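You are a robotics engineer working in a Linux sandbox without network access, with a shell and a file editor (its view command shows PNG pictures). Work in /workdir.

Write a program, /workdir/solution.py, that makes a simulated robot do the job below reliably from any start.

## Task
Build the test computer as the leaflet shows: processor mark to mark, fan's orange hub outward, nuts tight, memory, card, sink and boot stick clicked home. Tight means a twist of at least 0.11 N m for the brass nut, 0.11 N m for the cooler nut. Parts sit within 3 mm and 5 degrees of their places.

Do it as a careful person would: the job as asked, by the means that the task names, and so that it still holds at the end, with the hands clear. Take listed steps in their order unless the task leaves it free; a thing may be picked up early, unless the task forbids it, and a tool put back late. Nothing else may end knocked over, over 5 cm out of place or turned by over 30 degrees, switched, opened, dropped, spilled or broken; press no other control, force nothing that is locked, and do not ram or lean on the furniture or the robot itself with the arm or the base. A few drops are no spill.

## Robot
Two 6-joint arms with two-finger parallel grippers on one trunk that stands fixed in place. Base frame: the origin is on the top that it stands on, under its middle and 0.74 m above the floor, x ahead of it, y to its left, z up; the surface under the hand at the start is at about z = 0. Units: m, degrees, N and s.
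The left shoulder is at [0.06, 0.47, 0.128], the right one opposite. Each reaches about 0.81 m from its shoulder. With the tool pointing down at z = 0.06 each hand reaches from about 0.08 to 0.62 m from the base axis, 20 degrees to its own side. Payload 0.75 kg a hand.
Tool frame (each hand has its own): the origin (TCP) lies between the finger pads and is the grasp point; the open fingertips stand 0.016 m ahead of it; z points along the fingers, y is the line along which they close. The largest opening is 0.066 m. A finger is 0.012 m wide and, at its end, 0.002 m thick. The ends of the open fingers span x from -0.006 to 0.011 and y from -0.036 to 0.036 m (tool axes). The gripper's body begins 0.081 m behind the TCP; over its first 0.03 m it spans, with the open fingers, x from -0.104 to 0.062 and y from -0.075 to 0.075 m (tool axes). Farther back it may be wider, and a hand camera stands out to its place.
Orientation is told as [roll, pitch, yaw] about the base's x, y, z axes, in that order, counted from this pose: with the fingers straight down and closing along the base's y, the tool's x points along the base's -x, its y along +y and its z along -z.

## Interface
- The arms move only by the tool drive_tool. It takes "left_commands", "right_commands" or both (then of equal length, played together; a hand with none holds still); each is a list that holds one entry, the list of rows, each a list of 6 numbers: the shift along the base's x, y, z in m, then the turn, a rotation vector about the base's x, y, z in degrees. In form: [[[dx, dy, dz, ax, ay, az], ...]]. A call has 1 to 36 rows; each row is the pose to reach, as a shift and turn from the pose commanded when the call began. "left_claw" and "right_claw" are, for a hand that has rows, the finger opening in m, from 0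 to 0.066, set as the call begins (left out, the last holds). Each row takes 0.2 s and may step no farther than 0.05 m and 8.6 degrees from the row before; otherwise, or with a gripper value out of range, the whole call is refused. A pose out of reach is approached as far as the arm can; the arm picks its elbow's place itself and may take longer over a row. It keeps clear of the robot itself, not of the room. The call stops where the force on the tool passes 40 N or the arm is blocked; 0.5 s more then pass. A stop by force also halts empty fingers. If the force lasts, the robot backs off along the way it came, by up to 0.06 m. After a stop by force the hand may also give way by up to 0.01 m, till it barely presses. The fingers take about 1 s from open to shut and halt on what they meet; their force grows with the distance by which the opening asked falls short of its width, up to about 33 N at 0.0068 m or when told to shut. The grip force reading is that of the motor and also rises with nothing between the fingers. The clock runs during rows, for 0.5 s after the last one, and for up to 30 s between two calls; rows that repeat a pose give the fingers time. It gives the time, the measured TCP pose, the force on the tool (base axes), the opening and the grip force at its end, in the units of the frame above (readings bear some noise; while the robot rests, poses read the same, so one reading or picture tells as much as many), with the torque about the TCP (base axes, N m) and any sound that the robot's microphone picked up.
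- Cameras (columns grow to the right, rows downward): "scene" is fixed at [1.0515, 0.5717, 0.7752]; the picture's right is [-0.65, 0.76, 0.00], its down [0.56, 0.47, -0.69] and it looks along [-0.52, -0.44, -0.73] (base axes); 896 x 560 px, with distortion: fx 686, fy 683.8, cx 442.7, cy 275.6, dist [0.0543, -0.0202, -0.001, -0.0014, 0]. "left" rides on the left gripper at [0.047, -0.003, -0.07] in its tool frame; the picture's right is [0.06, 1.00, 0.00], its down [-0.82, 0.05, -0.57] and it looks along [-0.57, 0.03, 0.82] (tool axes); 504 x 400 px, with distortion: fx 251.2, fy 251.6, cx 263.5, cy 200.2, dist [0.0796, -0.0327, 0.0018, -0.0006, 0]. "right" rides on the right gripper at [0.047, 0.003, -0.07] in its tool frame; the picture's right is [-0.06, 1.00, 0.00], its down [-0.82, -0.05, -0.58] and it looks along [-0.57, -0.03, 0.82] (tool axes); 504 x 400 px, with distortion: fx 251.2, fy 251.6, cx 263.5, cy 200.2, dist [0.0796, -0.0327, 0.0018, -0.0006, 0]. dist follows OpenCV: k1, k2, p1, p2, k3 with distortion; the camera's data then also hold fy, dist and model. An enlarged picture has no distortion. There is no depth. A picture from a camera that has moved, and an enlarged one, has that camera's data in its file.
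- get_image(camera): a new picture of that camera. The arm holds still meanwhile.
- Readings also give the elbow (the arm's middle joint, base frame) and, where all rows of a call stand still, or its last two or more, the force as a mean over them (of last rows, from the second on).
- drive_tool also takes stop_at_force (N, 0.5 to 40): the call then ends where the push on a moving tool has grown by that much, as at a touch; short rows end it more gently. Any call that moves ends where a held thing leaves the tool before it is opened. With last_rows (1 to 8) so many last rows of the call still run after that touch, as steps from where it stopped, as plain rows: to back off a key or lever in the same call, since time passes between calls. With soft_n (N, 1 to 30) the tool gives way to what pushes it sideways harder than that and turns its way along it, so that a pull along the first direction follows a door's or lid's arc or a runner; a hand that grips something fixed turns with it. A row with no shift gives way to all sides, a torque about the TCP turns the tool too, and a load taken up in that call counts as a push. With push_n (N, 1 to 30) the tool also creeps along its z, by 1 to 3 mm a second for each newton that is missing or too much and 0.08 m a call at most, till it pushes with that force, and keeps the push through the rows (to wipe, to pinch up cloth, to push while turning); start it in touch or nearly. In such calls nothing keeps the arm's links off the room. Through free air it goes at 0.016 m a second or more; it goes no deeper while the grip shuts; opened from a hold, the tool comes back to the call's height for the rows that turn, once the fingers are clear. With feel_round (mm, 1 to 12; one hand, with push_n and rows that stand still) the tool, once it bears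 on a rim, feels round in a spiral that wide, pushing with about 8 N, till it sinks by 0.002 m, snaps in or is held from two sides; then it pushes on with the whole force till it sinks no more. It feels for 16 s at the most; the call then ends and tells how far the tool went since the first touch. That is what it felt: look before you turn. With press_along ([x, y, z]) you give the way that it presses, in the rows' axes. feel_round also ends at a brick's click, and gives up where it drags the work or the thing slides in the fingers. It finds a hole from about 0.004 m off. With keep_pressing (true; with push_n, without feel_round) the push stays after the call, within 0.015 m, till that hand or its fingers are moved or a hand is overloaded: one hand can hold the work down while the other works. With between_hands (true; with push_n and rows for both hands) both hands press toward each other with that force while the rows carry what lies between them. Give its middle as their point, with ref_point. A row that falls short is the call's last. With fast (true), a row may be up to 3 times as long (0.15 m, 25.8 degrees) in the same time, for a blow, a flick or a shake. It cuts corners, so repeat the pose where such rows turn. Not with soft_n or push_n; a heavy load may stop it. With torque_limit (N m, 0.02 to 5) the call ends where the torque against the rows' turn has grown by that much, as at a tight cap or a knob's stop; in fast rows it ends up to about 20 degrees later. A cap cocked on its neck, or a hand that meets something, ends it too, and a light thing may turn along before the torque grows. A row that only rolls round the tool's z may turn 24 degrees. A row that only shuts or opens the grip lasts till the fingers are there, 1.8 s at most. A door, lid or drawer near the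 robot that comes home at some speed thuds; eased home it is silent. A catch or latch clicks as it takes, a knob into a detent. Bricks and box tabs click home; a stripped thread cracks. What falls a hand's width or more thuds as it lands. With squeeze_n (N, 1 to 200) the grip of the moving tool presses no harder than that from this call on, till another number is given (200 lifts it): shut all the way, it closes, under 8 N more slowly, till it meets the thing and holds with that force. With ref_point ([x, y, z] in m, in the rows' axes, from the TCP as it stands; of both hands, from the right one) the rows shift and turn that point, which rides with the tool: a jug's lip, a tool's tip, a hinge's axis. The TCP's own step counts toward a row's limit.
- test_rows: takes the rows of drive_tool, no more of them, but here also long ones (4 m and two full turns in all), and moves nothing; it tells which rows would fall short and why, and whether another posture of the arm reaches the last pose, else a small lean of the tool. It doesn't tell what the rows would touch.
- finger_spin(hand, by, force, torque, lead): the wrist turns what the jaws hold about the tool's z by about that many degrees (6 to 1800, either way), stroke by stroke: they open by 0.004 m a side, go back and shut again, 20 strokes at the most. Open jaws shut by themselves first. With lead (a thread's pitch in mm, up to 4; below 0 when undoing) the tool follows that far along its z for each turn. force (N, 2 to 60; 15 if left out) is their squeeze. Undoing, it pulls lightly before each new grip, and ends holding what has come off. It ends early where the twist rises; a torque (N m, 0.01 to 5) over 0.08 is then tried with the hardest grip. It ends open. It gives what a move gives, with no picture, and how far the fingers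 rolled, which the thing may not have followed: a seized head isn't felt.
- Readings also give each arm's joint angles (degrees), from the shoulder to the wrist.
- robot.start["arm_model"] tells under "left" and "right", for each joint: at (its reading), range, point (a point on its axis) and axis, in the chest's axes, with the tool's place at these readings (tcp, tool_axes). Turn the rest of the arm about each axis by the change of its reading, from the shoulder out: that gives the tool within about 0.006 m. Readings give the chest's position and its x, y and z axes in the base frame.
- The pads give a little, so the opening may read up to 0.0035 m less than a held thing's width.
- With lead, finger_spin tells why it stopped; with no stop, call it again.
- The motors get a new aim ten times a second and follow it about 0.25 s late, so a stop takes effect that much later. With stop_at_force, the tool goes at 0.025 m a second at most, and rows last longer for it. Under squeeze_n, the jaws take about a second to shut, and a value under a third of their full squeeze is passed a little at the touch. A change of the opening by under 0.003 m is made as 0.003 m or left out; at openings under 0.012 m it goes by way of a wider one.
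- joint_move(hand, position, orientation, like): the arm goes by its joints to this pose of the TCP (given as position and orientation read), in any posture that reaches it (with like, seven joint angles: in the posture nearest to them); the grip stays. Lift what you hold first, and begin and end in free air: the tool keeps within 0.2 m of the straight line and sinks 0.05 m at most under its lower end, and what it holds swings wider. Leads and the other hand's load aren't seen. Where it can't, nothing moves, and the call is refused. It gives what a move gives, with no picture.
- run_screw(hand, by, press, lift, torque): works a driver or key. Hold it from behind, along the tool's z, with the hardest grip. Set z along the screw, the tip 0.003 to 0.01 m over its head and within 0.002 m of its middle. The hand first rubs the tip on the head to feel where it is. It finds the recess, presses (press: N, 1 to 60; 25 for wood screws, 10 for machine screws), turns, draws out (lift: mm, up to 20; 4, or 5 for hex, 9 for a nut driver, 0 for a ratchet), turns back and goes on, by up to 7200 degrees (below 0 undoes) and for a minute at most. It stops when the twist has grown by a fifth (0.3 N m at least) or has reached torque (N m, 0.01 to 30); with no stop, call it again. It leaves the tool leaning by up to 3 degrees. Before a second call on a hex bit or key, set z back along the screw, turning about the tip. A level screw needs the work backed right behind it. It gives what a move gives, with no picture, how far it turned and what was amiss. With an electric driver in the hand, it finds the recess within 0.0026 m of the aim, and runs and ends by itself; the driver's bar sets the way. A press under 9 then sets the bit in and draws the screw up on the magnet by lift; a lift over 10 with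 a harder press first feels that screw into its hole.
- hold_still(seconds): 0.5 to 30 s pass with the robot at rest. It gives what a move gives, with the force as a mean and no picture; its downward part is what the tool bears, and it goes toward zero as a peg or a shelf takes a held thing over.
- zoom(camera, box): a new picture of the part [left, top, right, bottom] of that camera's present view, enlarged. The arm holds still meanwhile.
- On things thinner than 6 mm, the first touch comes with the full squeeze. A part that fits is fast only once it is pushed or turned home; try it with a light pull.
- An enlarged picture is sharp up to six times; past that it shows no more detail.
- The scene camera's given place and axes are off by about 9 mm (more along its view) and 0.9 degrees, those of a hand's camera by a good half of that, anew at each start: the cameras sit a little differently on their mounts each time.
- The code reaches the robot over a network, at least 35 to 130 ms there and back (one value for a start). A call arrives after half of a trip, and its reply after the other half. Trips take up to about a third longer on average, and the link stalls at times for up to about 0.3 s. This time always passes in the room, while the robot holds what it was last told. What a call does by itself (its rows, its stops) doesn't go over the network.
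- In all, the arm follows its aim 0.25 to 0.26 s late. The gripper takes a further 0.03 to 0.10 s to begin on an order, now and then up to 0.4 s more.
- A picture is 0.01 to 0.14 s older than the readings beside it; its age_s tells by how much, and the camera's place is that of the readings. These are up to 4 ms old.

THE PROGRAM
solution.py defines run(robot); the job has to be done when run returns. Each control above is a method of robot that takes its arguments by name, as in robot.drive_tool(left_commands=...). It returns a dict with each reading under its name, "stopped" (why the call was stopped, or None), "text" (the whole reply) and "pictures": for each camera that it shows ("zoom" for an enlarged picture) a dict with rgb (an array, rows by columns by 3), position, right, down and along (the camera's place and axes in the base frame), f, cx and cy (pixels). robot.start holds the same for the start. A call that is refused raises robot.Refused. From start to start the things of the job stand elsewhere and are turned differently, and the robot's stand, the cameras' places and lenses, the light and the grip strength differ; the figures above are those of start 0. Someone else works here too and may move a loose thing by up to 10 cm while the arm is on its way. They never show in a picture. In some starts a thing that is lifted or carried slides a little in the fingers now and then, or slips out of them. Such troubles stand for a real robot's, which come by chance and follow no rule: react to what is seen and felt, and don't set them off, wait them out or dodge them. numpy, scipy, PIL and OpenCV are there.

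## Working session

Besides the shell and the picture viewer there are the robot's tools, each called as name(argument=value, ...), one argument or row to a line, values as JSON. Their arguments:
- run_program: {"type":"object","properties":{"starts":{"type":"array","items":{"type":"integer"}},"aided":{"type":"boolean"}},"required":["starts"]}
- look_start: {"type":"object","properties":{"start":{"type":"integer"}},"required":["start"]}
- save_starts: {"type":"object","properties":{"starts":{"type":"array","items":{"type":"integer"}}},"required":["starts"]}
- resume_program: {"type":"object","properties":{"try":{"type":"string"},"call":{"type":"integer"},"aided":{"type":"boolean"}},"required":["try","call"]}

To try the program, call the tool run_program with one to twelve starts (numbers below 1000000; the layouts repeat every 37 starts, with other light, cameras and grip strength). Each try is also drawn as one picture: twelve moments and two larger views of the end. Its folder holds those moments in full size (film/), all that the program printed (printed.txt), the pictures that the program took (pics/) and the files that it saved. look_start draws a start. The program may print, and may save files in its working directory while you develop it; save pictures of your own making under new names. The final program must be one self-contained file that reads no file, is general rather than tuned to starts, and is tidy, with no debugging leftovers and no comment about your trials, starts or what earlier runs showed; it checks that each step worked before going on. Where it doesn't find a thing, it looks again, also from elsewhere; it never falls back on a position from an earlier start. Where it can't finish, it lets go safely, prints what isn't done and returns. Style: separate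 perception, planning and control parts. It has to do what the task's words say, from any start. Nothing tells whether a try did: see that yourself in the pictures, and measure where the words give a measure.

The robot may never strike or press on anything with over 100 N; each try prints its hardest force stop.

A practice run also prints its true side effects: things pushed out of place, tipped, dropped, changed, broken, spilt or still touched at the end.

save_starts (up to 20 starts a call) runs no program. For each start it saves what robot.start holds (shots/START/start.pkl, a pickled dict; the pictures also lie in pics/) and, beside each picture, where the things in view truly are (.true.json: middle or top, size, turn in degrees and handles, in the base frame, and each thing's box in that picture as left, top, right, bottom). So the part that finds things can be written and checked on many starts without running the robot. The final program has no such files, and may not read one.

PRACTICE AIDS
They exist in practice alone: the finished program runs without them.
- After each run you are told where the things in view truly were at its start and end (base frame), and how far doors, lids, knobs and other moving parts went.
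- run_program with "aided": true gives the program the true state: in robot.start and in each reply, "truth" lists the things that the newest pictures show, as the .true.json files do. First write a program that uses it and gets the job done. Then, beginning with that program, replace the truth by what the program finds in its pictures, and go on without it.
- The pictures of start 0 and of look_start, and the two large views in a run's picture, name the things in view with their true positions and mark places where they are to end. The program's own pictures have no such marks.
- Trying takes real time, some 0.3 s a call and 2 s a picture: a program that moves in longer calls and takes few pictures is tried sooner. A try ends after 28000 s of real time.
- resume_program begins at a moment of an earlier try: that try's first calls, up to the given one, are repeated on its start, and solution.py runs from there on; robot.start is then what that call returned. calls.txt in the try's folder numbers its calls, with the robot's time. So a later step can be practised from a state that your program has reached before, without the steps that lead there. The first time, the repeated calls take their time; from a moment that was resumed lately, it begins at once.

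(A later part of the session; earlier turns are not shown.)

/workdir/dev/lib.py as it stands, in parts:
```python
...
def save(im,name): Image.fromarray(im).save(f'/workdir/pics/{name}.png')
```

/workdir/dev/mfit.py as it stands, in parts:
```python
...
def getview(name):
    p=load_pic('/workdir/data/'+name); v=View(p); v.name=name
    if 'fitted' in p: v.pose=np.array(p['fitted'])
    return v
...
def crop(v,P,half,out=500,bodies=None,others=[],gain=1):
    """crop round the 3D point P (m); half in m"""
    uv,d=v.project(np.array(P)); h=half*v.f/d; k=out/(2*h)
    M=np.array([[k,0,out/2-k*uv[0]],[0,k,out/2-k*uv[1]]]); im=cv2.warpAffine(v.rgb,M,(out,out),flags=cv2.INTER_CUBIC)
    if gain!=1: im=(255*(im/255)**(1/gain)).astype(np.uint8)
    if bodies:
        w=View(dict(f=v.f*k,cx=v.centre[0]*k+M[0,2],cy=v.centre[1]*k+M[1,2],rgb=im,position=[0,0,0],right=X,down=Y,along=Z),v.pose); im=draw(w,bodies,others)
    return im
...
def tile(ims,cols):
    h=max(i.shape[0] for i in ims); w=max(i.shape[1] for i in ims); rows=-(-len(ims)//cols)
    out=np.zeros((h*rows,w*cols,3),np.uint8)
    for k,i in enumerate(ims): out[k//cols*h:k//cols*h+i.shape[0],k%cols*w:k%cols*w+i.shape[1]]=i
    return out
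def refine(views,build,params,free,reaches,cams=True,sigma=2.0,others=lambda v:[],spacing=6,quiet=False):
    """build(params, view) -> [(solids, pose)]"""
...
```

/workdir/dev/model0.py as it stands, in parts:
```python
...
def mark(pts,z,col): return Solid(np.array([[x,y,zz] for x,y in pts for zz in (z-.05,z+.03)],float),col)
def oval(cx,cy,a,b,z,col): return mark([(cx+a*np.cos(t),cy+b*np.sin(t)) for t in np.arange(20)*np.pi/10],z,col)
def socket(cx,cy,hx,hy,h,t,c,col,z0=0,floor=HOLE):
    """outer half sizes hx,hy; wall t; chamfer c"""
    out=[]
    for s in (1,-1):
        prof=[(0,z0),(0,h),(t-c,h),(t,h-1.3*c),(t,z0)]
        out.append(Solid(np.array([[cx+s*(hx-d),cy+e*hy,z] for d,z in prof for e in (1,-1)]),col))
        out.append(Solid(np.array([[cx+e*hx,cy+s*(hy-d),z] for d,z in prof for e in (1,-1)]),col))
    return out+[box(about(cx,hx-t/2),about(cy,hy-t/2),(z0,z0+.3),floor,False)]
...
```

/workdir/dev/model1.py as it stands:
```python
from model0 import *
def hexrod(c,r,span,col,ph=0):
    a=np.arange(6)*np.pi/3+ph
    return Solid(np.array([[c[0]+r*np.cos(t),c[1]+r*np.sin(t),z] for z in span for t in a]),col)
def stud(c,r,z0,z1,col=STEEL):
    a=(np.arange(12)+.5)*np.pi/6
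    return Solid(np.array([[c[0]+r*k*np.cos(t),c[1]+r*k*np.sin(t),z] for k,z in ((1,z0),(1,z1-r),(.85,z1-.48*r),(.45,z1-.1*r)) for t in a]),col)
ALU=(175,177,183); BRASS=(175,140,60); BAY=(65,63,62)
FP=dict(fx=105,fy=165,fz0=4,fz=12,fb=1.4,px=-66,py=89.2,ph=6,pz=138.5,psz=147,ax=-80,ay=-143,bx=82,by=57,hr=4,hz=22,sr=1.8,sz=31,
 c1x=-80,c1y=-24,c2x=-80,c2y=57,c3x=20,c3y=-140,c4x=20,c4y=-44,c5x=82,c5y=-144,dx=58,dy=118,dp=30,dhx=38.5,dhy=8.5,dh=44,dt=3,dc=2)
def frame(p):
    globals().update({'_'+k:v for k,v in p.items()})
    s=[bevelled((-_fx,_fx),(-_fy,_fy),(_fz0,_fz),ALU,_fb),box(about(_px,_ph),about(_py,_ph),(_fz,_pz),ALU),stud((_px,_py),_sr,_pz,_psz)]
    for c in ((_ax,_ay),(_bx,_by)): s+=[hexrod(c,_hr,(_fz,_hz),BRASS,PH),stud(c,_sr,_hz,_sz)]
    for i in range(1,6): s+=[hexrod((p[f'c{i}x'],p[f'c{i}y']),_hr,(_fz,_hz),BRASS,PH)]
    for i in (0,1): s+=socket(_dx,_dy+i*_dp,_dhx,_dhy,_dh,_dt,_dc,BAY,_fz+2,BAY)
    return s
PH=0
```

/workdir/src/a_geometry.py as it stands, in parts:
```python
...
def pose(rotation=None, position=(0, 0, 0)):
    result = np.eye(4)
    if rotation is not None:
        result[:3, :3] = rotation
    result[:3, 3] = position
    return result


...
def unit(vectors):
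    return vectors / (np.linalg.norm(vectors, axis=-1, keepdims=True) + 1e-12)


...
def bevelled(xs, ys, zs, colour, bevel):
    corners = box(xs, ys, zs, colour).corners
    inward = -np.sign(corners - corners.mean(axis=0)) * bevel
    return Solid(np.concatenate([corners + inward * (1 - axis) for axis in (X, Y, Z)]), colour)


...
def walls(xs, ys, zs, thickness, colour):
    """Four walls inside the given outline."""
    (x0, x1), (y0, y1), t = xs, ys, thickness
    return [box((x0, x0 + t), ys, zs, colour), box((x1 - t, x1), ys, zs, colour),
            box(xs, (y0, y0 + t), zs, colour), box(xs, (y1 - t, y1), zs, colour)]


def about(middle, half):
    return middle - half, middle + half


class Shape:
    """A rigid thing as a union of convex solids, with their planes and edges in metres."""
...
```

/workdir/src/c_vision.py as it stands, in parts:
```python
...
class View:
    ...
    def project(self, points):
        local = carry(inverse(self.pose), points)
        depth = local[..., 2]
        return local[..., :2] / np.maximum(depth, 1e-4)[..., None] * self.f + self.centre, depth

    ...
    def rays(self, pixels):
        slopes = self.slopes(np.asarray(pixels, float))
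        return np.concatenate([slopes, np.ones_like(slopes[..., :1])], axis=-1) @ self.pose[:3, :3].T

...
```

View /workdir/pics/t.png

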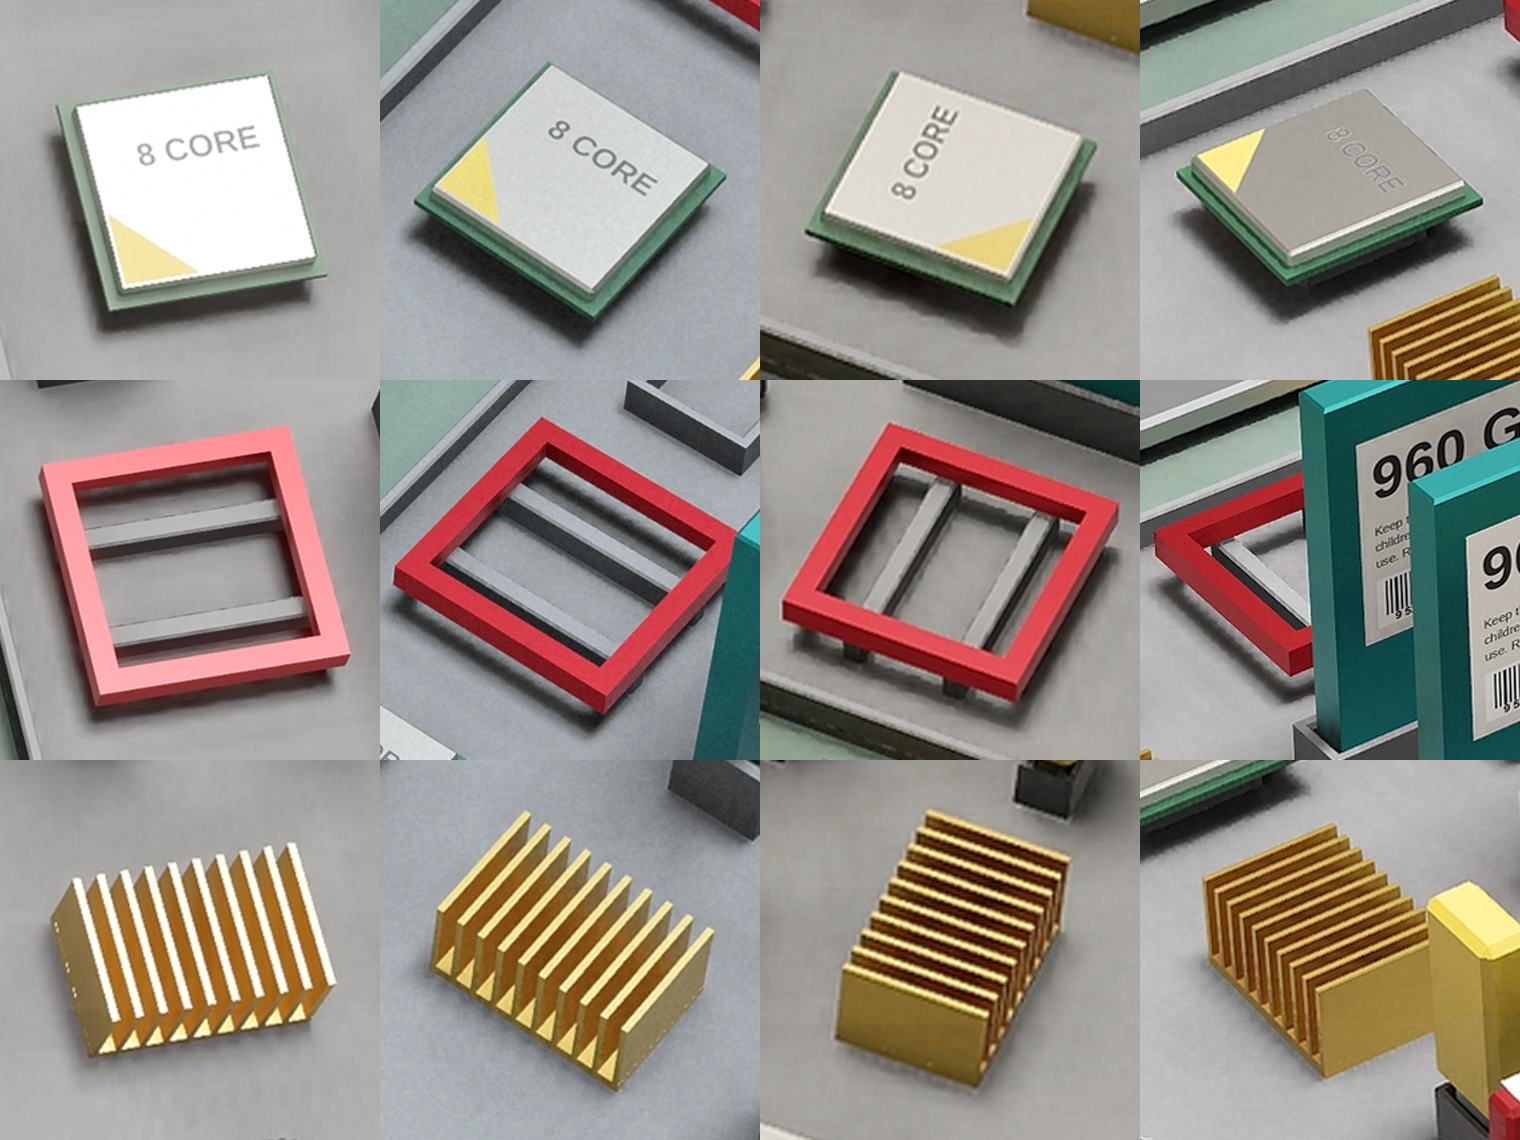

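```bash
cd /workdir/dev; cat > /tmp/a.py <<'E'
from model1 import *
vs=[getview(n) for n in ('m7','m4','m0','m16','m18')]
ims=[]
for P,h in (([.088,.348,.02],.028),([.147,.412,.012],.022),([.145,.259,.01],.016)):
    ims+=[crop(v,P,h,300,gain=1.3) for v in vs]
for P,h in (([.1,.40,.02],.045),([-.01,.40,.02],.045)):
    ims+=[crop(v,P,h,300,gain=1.3) for v in vs]
save(tile(ims,5),'t')
E
/workdir/py /tmp/a.py
```

```text
(no output)
```

View /workdir/pics/t.png

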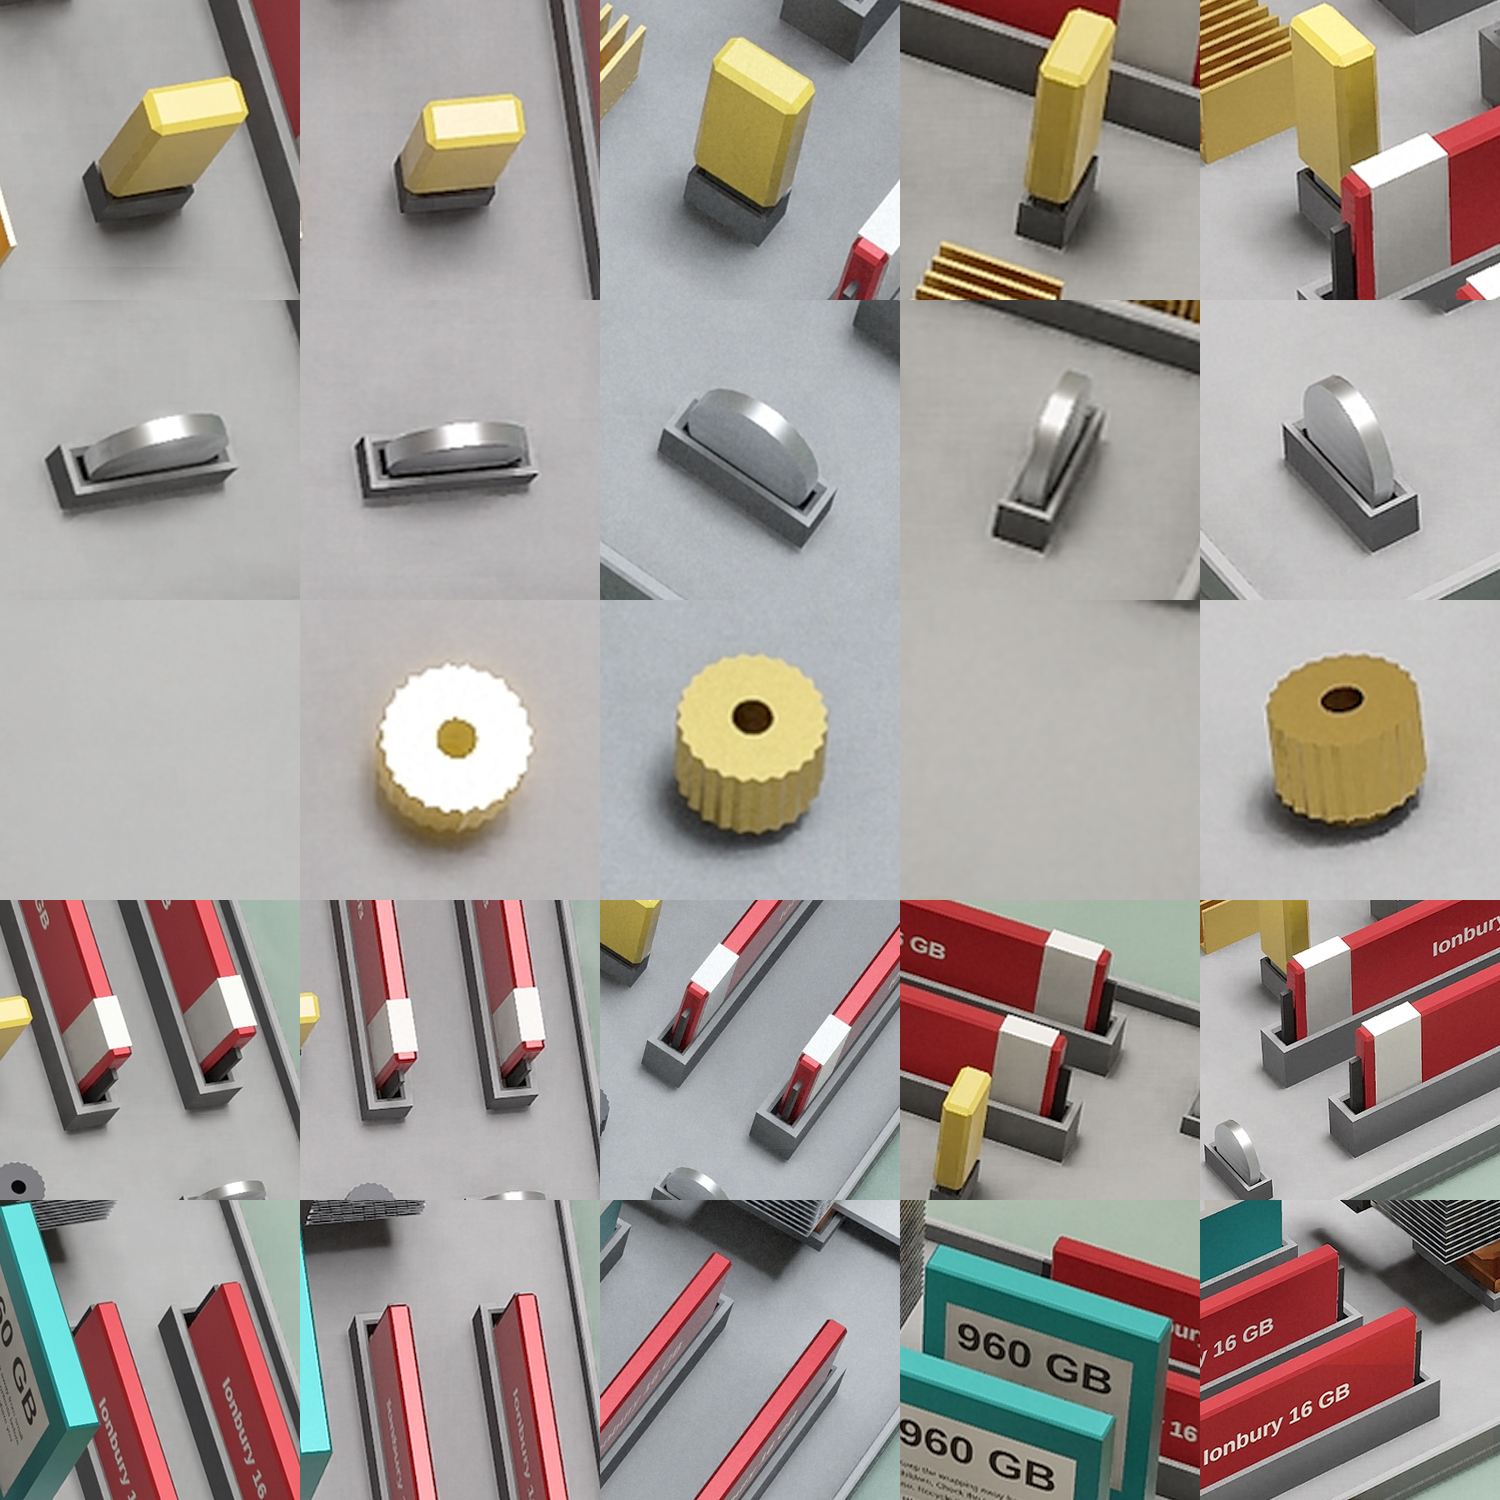

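```bash
cd /workdir/dev; cat > model2.py <<'E'
from model1 import *
TRAY=(150,150,152); HOLD=(110,110,113); GREEN=(60,125,85); LID=(205,205,203); RED=(195,45,55); SINK=(190,150,55); TEAL=(40,150,150); CREAM=(215,208,185); COPPER=(185,110,55); BROWN=(80,48,40); ORANGE=(205,110,55); YELLOW=(215,195,70)
def G(p): globals().update({'_'+k:v for k,v in p.items()})
def tilt(x,y,z,rx=0,ry=0,rz=0): return pose(rot(np.array([rx,ry,rz])*DEG),np.array([x,y,z])*MM)
def floor(): return [(Shape([box((-147,175),(195,445),(0,4),TRAY),box((-147,175),(-445,-195),(0,4),TRAY)]),np.eye(4))]
D={}
def cpu(p,v=None):
    G(p); return [([box((-_a,_a),(-_a,_a),(0,_h1),GREEN),box((-_b,_b),(-_b,_b),(_h1,_h2),GREEN),box((-_b,_b),(-_b,_b),(_h2,_h),LID),mark([(_t0,-_t0),(_t1,-_t0),(_t0,-_t1)],_h,YEL)],at(_x,_y,12))]
D['cpu']=dict(a=18.75,h1=1.4,b=16.5,h2=3.2,h=4.8,t0=15.7,t1=3,x=83,y=235)
def cframe(p,v=None):
    G(p); return [(walls((-_a,_a),(-_a,_a),(0,_h),_t,RED),at(_x,_y,12)),([box(about(_x+e*_bx,_bw),about(_y,_bl),(4,12),HOLD) for e in (1,-1)],np.eye(4))]
D['cframe']=dict(a=28,h=7,t=5.5,x=7,y=240,bx=11,bw=2,bl=28)
def sink(p,v=None):
    G(p); return [([box((-_a,_a),(-_b,_b),(0,_h0),SINK)]+[box((-_a,_a),about((i-4.5)/4.5*(_b-_t),_t),(_h0,_h),SINK) for i in range(10)],at(_x,_y,4))]
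D['sink']=dict(a=12,b=18,h0=2,h=17,t=.6,x=90,y=300)
def boot(p,v=None):
    G(p); return [([bevelled((-_a,_a),(-_b,_b),(_h0,_h),YELLOW,_c),box((-2.25,2.25),(-6,6),(0,_h0),STEEL,False)],at(_x,_y,4)),(socket(_sx,_sy,_hx,_hy,_hh,_t,.8,HOLD,4),np.eye(4))]
D['boot']=dict(a=4.5,b=9,h0=12,h=40,c=1.5,x=90,y=348,sx=90,sy=348,hx=4.6,hy=8.5,hh=14,t=1.8)
def coin(p,v=None):
    G(p); return [([rod((0,_z),_r,(-_a,_a),STEEL,0,32)],at(_x,_y,4)),(socket(_sx,_sy,_hx,_hy,_hh,_t,.8,HOLD,4),np.eye(4))]
D['coin']=dict(r=10,z=10,a=1.6,x=147,y=412,sx=147,sy=412,hx=4.1,hy=12.5,hh=12,t=2)
def nut(p,v=None):
    G(p)
    if v.name in('m7','m16'): return []
    return [([rod((0,0),_r,(_h0,_h),BRASS,2,24),rod((0,0),4,(0,_h0),BRASS,exact=False),oval(0,0,_o,_o,_h,(70,45,15))],at(_x,_y,4))]
D['nut']=dict(r=7.9,h0=3,h=13,o=2.1,x=145,y=259)
def mem(p,v=None):
    G(p); s=[bevelled((-_a,_a),(-_b,_b),(_h0,_h),RED,_c),box((-_l,_l),(-.8,.8),(0,_ph),BLACK),box((_w0,_w1),(-_wb,_wb),(_h0,_wh),WHITE)]
    return [(s,tilt(_x,_y+d,4,p['r'+v.name+k])) for d,k in ((0,'a'),(_d,'b'))]+[(socket(_sx,_sy+d,_hx,_hy,_hh,_t,1,HOLD,4),np.eye(4)) for d in (0,_d)]
D['mem']=dict(a=63,b=3.3,h0=8,h=40,c=1,l=66.6,ph=31,w0=43,w1=60,wb=3.5,wh=40.1,x=45,y=381,d=38,sx=45,sy=381,hx=69.5,hy=6.3,hh=18,t=2.2,**{'r'+n+k:0 for n in ('m7','m4','m0','m16','m18') for k in 'ab'})
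def drive(p,v=None):
    G(p); s=[bevelled((-_a,_a),(-_b,_b),(0,_h),TEAL,_c)]+[box((-_l,_l),(e*_b-.03,e*_b+.03),(_l0,_l1),WHITE) for e in (1,-1)]
    return [(s,tilt(_x,_y+d,4)) for d in (0,_d)]+[(socket(_sx,_sy+d,_hx,_hy,_hh,_t,1,HOLD,4),np.eye(4)) for d in (0,_d)]
D['drive']=dict(a=35,b=4.8,h=100,c=1,l=28,l0=35,l1=88,x=10,y=300,d=40,sx=10,sy=300,hx=38,hy=7.7,hh=24,t=2.2)
E
cat > /tmp/a.py <<'E'
import model2
from model2 import *
vs=[getview(n) for n in ('m7','m4','m0','m16','m18')]
ims=[]
B={n:[(Shape(s),T) for s,T in getattr(model2,n)(D[n],vs[1])] for n in D}
for n,P,h in (('boot',[.088,.348,.024],.028),('coin',[.147,.412,.012],.022),('mem',[.09,.40,.02],.045),('drive',[.01,.32,.05],.075)):
    ims+=[crop(v,P,h,360,B[n],floor(),gain=1.3) for v in (vs[1],vs[2],vs[3],vs[4])]
save(tile(ims,4),'t')
E
/workdir/py /tmp/a.py
```

```text
(no output)
```

View /workdir/pics/t.png

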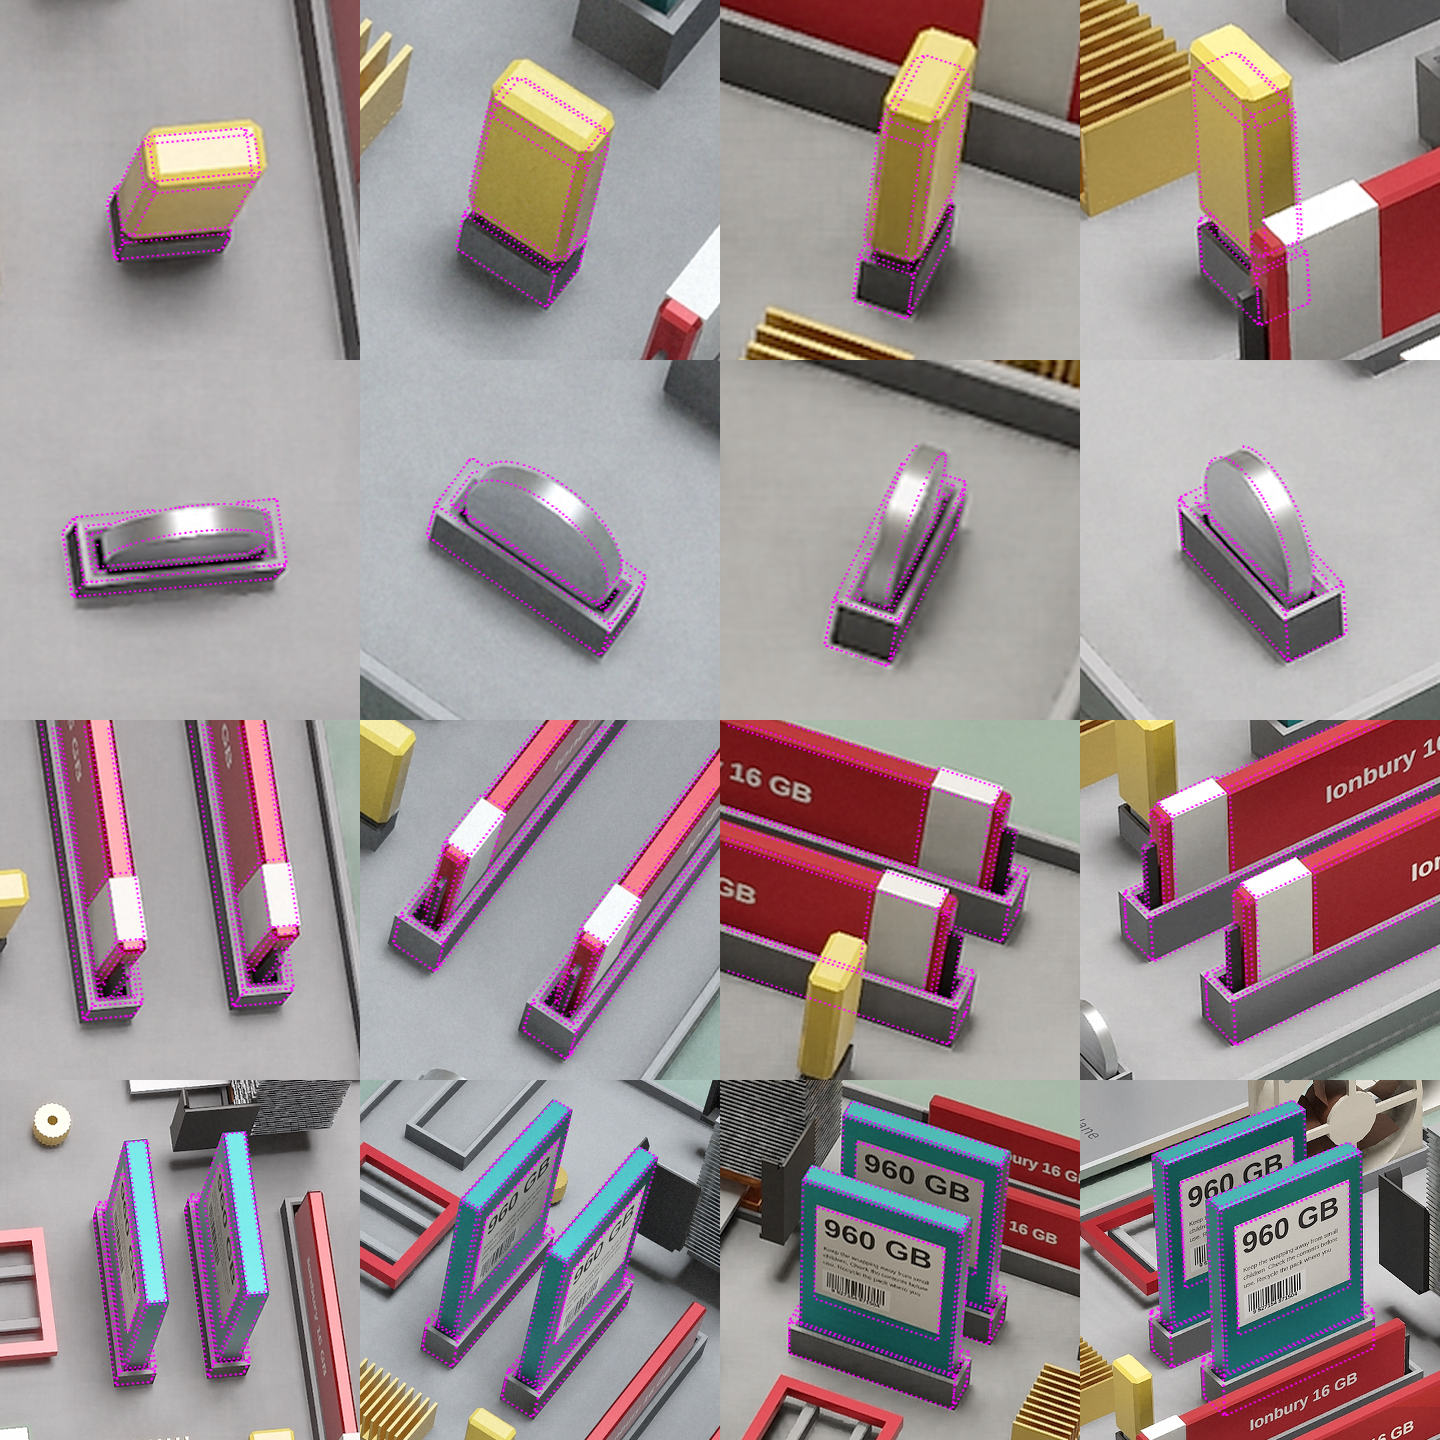

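```bash
cd /workdir/dev; cat > /tmp/a.py <<'E'
import model2,pickle
from model2 import *
vs=[getview(n) for n in ('m7','m4','m0','m16','m18')]
D['boot'].update(h=44,a=5,b=9.3); D['coin'].update(hx=3.7,hy=12.1)
B={n:[(Shape(s),T) for s,T in getattr(model2,n)(D[n],vs[1])] for n in D}
for n in D:
    print(n); oth=[b for m in B if m!=n and m!='nut' for b in B[m]]+floor()
    D[n]=refine(vs,getattr(model2,n),D[n],list(D[n]),[6,4,3,3],cams=False,others=lambda v:oth,spacing=4)
pickle.dump(D,open('/workdir/data/parts.pkl','wb'))
ims=[crop(v,[-.11,-.32,.06],.125,500,gain=1.3) for v in vs]+[crop(vs[3],[-.11,-.23,.1],.04,500,gain=1.3)]
save(tile(ims,3),'t')
E
/workdir/py /tmp/a.py
```

```text
cpu
m7:489/0.46 m4:326/0.27 m0:524/0.49 m16:253/0.45 m18:404/0.31
a=18.84, h1=1.24, b=16.44, h2=3.60, h=4.63, t0=15.97, t1=3.00(±0.2), x=83.22, y=235.00
cframe
m7:834/0.35 m4:621/1.42 m0:784/0.45 m16:478/0.25 m18:272/0.24
a=28.07, h=6.50, t=5.45, x=7.07, y=240.07, bx=11.35, bw=2.21, bl=28.24
sink
m7:683/0.28 m4:589/0.25 m0:779/0.19 m16:408/0.40 m18:705/0.12
a=12.00, b=18.08, h0=2.06, h=16.97, t=0.68, x=90.28, y=300.09
boot
m7:242/0.25 m4:172/0.15 m0:312/0.27 m16:166/0.29 m18:211/0.25
a=4.56, b=9.04, h0=11.26(±0.2), h=45.45, c=1.47, x=90.28, y=348.12, sx=90.34, sy=348.23, hx=4.64, hy=8.46, hh=13.98(±0.2), t=2.32(±0.4)
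coin
m7:182/0.88 m4:141/0.74 m0:217/0.86 m16:97/0.68 m18:173/0.91
r=10.06(±0.2), z=9.62(±0.3), a=1.67, x=147.37, y=412.26, sx=147.09, sy=411.87, hx=3.62, hy=12.09, hh=11.25(±0.2), t=1.81
nut
m4:61/0.16 m0:85/0.14 m18:65/0.15
r=7.86, h0=2.86(±0.4), h=12.87(±0.2), o=2.10, x=145.28, y=259.12
mem
m7:2076/0.65 m4:1787/0.53 m0:2487/0.57 m16:749/0.30 m18:1864/0.32
a=63.12, b=3.30, h0=9.68(±0.7), h=40.04(±0.2), c=0.95, l=66.50, ph=30.88(±0.2), w0=43.97, w1=60.26, wb=3.56, wh=40.24(±0.2), x=45.23, y=380.23, d=38.02, sx=45.42, sy=380.31, hx=69.96, hy=6.76, hh=18.15, t=2.88, rm7a=-1.66, rm7b=-1.61, rm4a=-1.86, rm4b=-1.75, rm0a=-2.00, rm0b=-1.93, rm16a=-1.99(±0.3), rm16b=-1.62(±0.3), rm18a=-1.92(±0.3), rm18b=-1.83(±0.3)
drive
m7:1784/0.61 m4:1490/0.59 m0:2207/0.70 m16:1017/0.39 m18:1647/0.46
a=35.36, b=4.86, h=100.12, c=0.58, l=28.07, l0=38.67, l1=88.94, x=10.12, y=300.05, d=40.05, sx=10.43, sy=300.06, hx=38.49, hy=8.30, hh=24.89, t=1.62
```

View /workdir/pics/t.png

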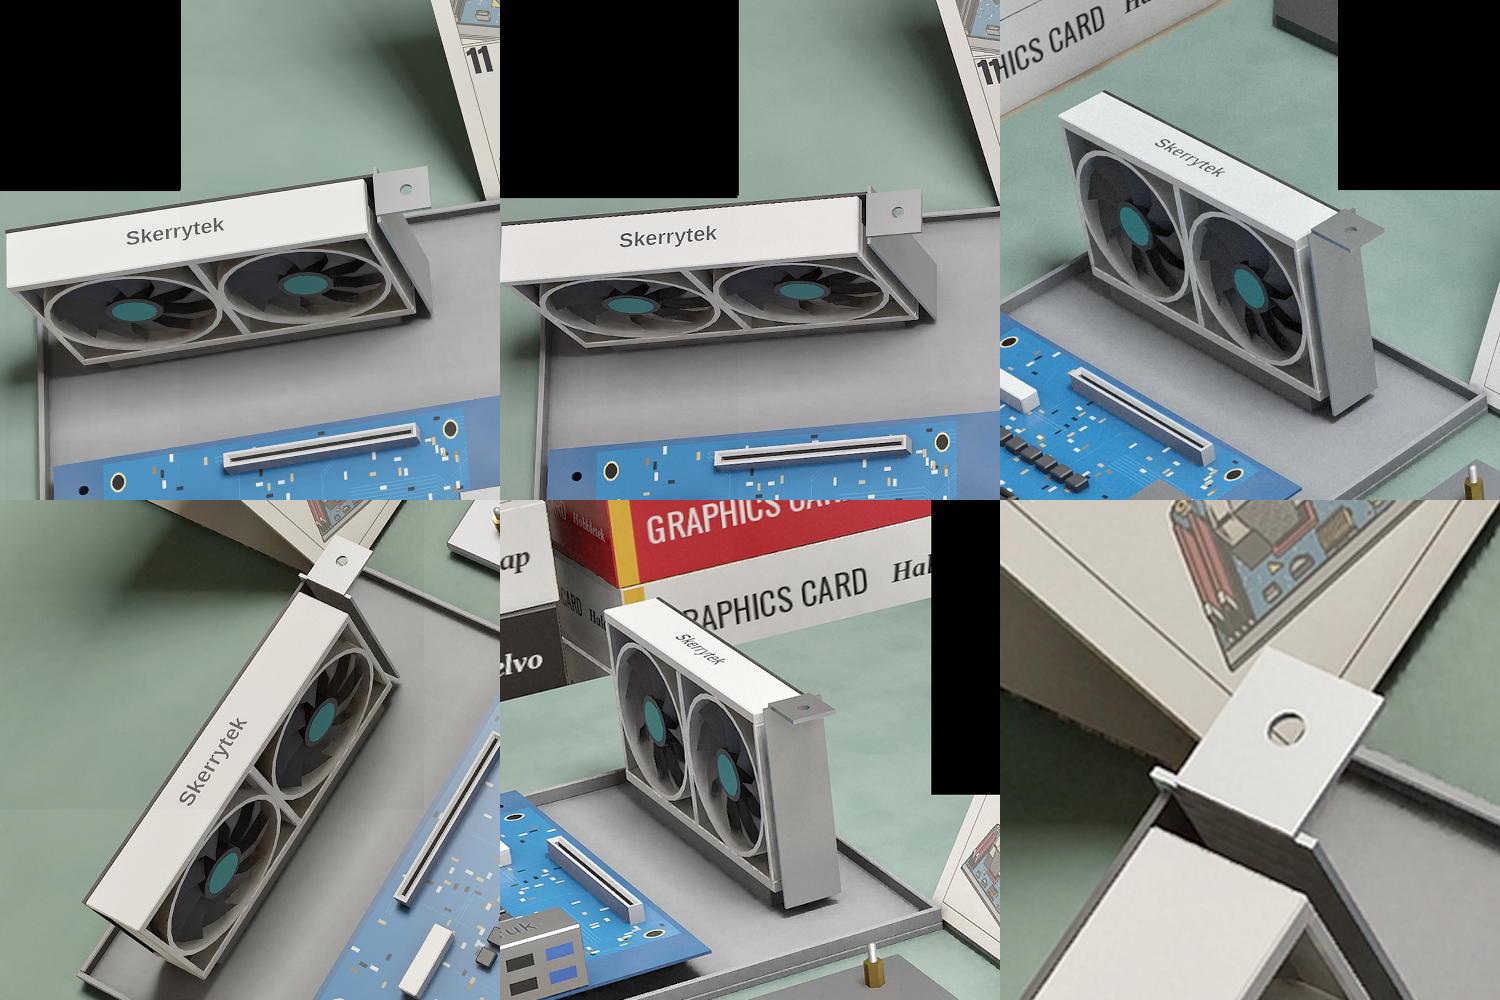

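```bash
cd /workdir/dev; cat >> mfit.py <<'E'
def uncrop(v,P,half,out,uv):
    c,d=v.project(np.array(P)); h=half*v.f/d; k=out/(2*h); return (np.array(uv,float)%out-out/2)/k+c
def tri(obs):
    A=np.zeros((3,3)); b=np.zeros(3)
    for v,uv in obs:
        d=unit(v.rays(np.array([uv]))[0]); M=np.eye(3)-np.outer(d,d); A+=M; b+=M@v.pose[:3,3]
    return np.linalg.solve(A,b)/MM
E
cat > /tmp/a.py <<'E'
from model2 import *
vs=[getview(n) for n in ('m7','m4','m0','m16','m18')]
def T(name,*pts): print(name,tri([(vs[(u//500)+3*(w//500)],uncrop(vs[(u//500)+3*(w//500)],[-.11,-.32,.06],.125,500,(u,w))) for u,w in pts]))
T('hole',(406,189),(898,212),(1351,229),(342,561),(803,707))
T('top front right',(7,287),(1059,117),(112,931),(605,609))
T('top front left',(367,232),(859,251),(1296,242),(349,611),(755,714))
T('top back right',(6,231),(1104,92),(85,902))
T('bot front right',(85,363),(571,351),(1088,272),(208,977),(627,778))
T('bot front left',(415,315),(917,321),(1316,399),(391,687),(774,891))
T('hub1',(138,312),(633,305),(1134,226),(223,873),(654,721))
T('hub2',(308,285),(804,291),(1250,289),(322,721),(728,775))
T('tab outer front',(432,206),(923,231),(1352,249),(373,552),(835,710))
T('bracket bot front',(433,318),(937,324),(1332,415),(399,682),(785,909))
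T('bracket bot back',(1378,387),(841,893))
T('tab c',(1352,249),(802,718),(923,231),(432,206),(373,552))
E
/workdir/py /tmp/a.py; ls /workdir/shots/1/pics; grep -o '"name": "video card[^}]*' /workdir/shots/*/pics/*.true.json | head -8;  grep -o '"name": "boot[^}]*' /workdir/shots/*/pics/*.true.json | head -3
```

```text
hole [ -98.79 -228.89  116.06]
top front right [ -87.78 -423.73  106.94]
top front left [ -82.97 -249.41  109.48]
top back right [-112.74 -419.6   109.17]
bot front right [ -81.86 -420.32   18.11]
bot front left [ -82.53 -251.06   16.43]
hub1 [ -84.57 -376.41   62.62]
hub2 [ -84.56 -292.19   62.62]
tab outer front [ -93.38 -217.21  113.29]
bracket bot front [ -83.87 -243.89    8.44]
bracket bot back [-115.19 -242.68    9.51]
tab c [ -89.15 -217.53  115.04]
000_left.json
000_left.png
000_left.true.json
000_right.json
000_right.png
000_right.true.json
000_scene.json
000_scene.png
000_scene.true.json
/workdir/shots/14/pics/000_left.true.json:"name": "video card", "centre": [0.241, -0.477, 0.016], "size": [0.202, 0.032, 0.112], "yaw": -91.0, "tilt": 90, "foot_top_z": [0.0, 0.032]
/workdir/shots/14/pics/000_right.true.json:"name": "video card", "centre": [0.241, -0.477, 0.016], "size": [0.202, 0.032, 0.112], "yaw": -91.0, "tilt": 90, "foot_top_z": [0.0, 0.032]
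/workdir/shots/14/pics/000_scene.true.json:"name": "video card", "centre": [0.241, -0.477, 0.016], "size": [0.202, 0.032, 0.112], "yaw": -91.0, "tilt": 90, "foot_top_z": [0.0, 0.032], "box": [162, 323, 289, 431]
```

```bash
cd /workdir/dev; cat >> model2.py <<'E'
def disc_y(cx,cz,r,ys,col,exact=True): return rod((cz,cx),r,ys,col,1,24,exact)
def card(p,v=None):
    G(p); s=[box((_x0,_x1),(_y0,_y1),(_z0,_z1),WHITE),box((-.8,.8),(_p0,_p1),(_pz0,_pz1),BLACK),box((-.8,.8),(-44.5,44.5),(0,_pz0),GOLD,False),
      box((_b0,_b1),(_by0,_by1),(_bz0,_h),STEEL),box((_t0,_t1),(_by1,_ty),(_h-1.6,_h),STEEL),oval(_hx,_hy,_hr,_hr,_h,(110,110,110))]
    for y in (_f0,_f1): s+=[rod((y,_fz),_fr,(_x1-.1,_x1+.02),BLACK,0,32),rod((y,_fz),_hub,(_x1-.1,_x1+.05),TEAL,0,16,False)]
    return [(s,tilt(-113,-340,4,_rx,_ry,_rz))]
D['card']=dict(x0=1,x1=31,y0=-80,y1=91,z0=13,z1=105,p0=-80,p1=91,pz0=8,pz1=105,b0=-1,b1=30,by0=96.5,by1=98,bz0=4.5,h=112,t0=4,t1=24,ty=123,hx=14,hy=111,hr=2.6,f0=-36,f1=48,fz=58.6,fr=39,hub=10,rx=0,ry=0,rz=0)
FINS=(120,120,120); CRADLE=(55,54,54)
def cooler(p,v=None):
    G(p); s=[box((-_a,_a),(-_b,_b),(_z0,_z1-.6),FINS),box((-_a,_a),(-_b,_b),(_z1-.6,_z1),LID),box((-_c,_c),(-_c,_c),(0,_ch),COPPER),box((-_d,_d),(-_e,_e),(_ch,_z0),COPPER,False),box((-_w,_w),(-_l,_l),(_b0,_b1),LID)]
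    s+=[rod((a*_px,b*_py),_pr,(_z1,_h),COPPER,sides=12) for a in (1,-1) for b in (1,-1)]+[oval(0,e*_hy,_hr,_hr,_b1,BLACK) for e in (1,-1)]
    for e in (1,-1):
        s+=[box((e*_k0,e*_k1),(_ky,-_b),(_kz0,_kz1),CRADLE),box((e*_k2,e*_k1),(_ky,_ky+_kt),(_kz0,_kz1),CRADLE),box((e*_k3,e*_k1),(_ky,-_b),(_kz0,_kz0+_kf),CRADLE)]
    return [(s,at(_x,_y,4)),(socket(-90,375,_hx,_hx,_hh,2.5,1,HOLD,4),np.eye(4))]
D['cooler']=dict(a=40,b=20,z0=34,z1=104,c=18,ch=8,d=20,e=14,w=9,l=61,b0=9,b1=12,px=23,py=9,pr=3,h=107,hy=52,hr=2.6,k0=40.7,k1=43.5,k2=33,k3=30,ky=-49,kt=2.5,kz0=26,kz1=72,kf=3,x=-90,y=375,hx=21.5,hh=10)
def fan(p,v=None):
    G(p)
    if v.name=='m0': return []
    s=[box((-_a,_a),(e*_b,e*(_b-_t)),(0,2*_a),CREAM) for e in (1,-1)]+[disc_y(0,_a,_a,(-_b+_t,_b-_t),CREAM,False)]
    s+=[disc_y(0,_a,_r,(-_b-.03,_b+.03),BROWN),disc_y(0,_a,_hub,(-_b-.06,0),ORANGE,False)]
    return [(s,at(_x,_y,4)),(socket(-90,235,_hx,_hy,_hh,_ht,1,HOLD,4),np.eye(4))]
D['fan']=dict(a=40,b=12.5,t=3,r=38,hub=10,x=-90,y=235,hx=43.5,hy=16,hh=14,ht=2.5)
E
cat > /tmp/a.py <<'E'
import model2,pickle
from model2 import *
vs=[getview(n) for n in ('m7','m4','m0','m16','m18')]
ims=[]
B={n:[(Shape(s),T) for s,T in getattr(model2,n)(D[n],vs[1])] for n in D}
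for n,P,h in (('cooler',[-.09,.37,.05],.075),('fan',[-.09,.235,.04],.06)):
    ims+=[crop(v,P,h,400,B[n],floor()+B['drive'],gain=1.4) for v in (vs[0],vs[2] if n=='cooler' else vs[1],vs[3],vs[4])]
save(tile(ims,4),'t')
E
/workdir/py /tmp/a.py
```

```text
(no output)
```

View /workdir/pics/t.png

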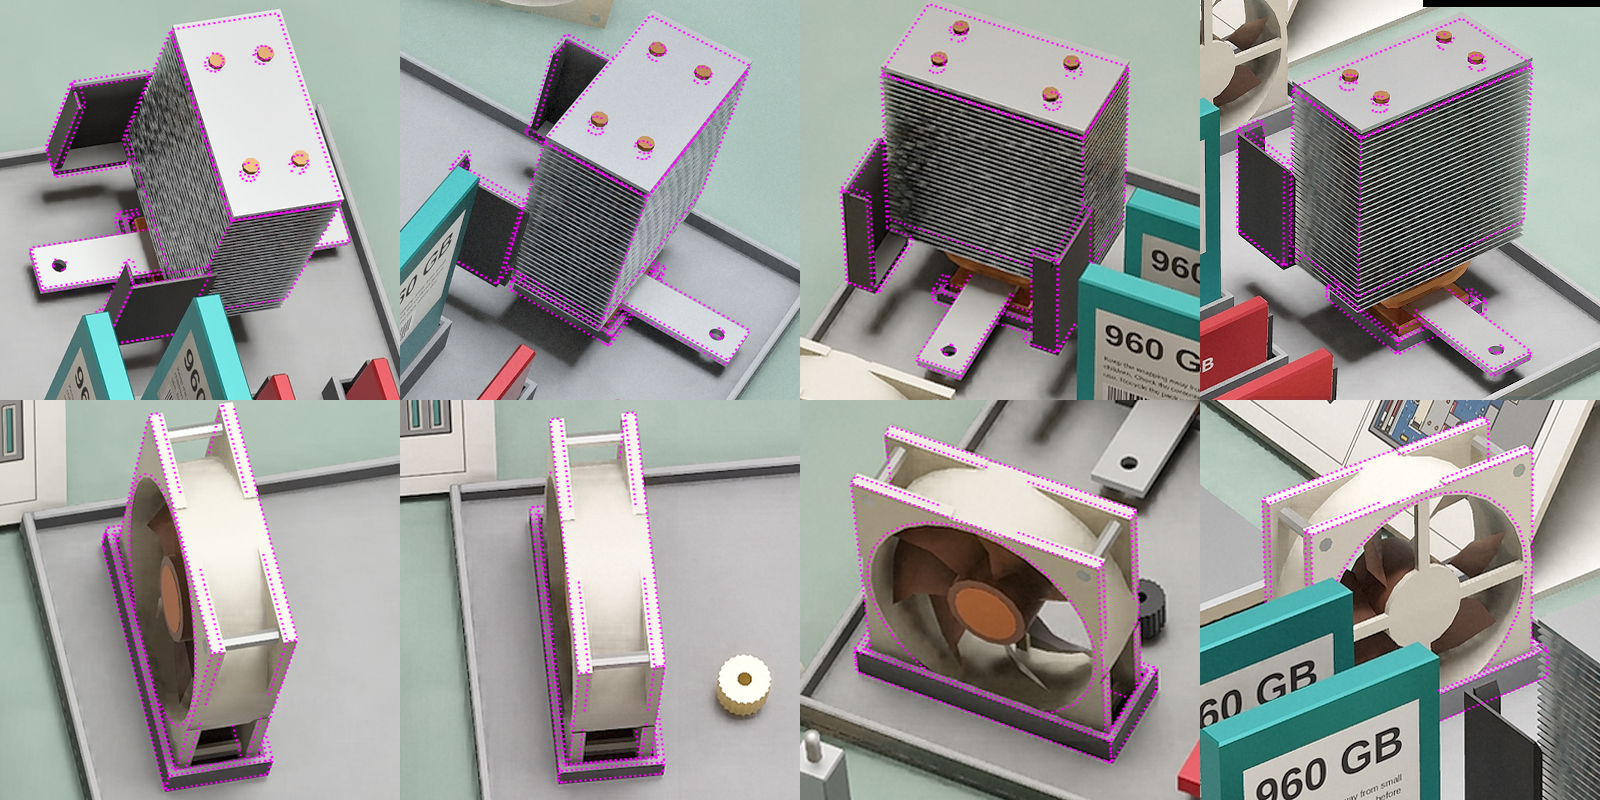

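```bash
cd /workdir/dev; cat > /tmp/a.py <<'E'
import model2,pickle
from model2 import *
vs=[getview(n) for n in ('m7','m4','m0','m16','m18')]
D.update(pickle.load(open('/workdir/data/parts.pkl','rb')))
D['cooler'].update(z1=105.3,z0=30)
B={n:[(Shape(s),T) for s,T in getattr(model2,n)(D[n],vs[1])] for n in D}
for n in ('cooler','fan','card'):
    print(n); oth=[b for m in B if m!=n and m!='nut' for b in B[m]]+floor()
    D[n]=refine(vs,getattr(model2,n),D[n],[k for k in D[n] if k not in ('rx','ry','rz')],[6,4,3,3],cams=False,others=lambda v:oth,spacing=4)
pickle.dump(D,open('/workdir/data/parts.pkl','wb'))
B={n:[(Shape(s),T) for s,T in getattr(model2,n)(D[n],vs[1])] for n in D}
ims=[crop(v,[-.1,-.33,.06],.115,500,B['card'],gain=1.3) for v in (vs[2],vs[3])]+[crop(vs[3],[-.09,.325,.012],.02,500,gain=1.3)]
ims+=[crop(v,[-.165,.16,.04],.055,500,gain=1) for v in (vs[0],vs[1],vs[2])]
save(tile(ims,3),'t')
E
/workdir/py /tmp/a.py
```

```text
cooler
m7:1315/0.45 m4:1155/0.35 m0:1434/0.64 m16:838/0.47 m18:1295/0.51
a=39.99, b=19.85, z0=30.14, z1=106.17, c=17.77(±0.2), ch=8.07(±0.3), d=20.00(±2.0), e=14.00(±2.0), w=9.10, l=61.10, b0=8.00, b1=11.02, px=22.15, py=9.01, pr=2.99, h=107.42, hy=52.04, hr=2.73, k0=41.05, k1=43.50, k2=33.03, k3=32.02, ky=-48.50, kt=2.64, kz0=24.05, kz1=72.05, kf=2.75(±0.2), x=-89.94, y=375.08, hx=20.78, hh=9.49
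fan
m7:938/0.15 m4:557/0.30 m16:605/0.24 m18:501/0.12
a=40.02, b=12.56, t=4.12, r=36.99, hub=10.00(±2.0), x=-89.89, y=235.00, hx=43.95, hy=16.07, hh=13.90, ht=3.08
card
m7:1764/0.34 m4:1360/0.30 m0:1364/0.34 m16:1322/0.32 m18:974/0.29
x0=0.90, x1=29.99, y0=-79.94, y1=90.23, z0=12.17, z1=105.09, p0=-80.31(±0.3), p1=91.48(±0.3), pz0=8.00(±2.0), pz1=105.36, b0=-2.20, b1=28.97, by0=96.25, by1=97.14, bz0=4.89(±0.3), h=112.00, t0=3.12, t1=24.64, ty=122.01, hx=14.21(±0.2), hy=110.94(±0.2), hr=2.93, f0=-37.13, f1=46.88, fz=58.86, fr=38.31, hub=10.00(±2.0)
```

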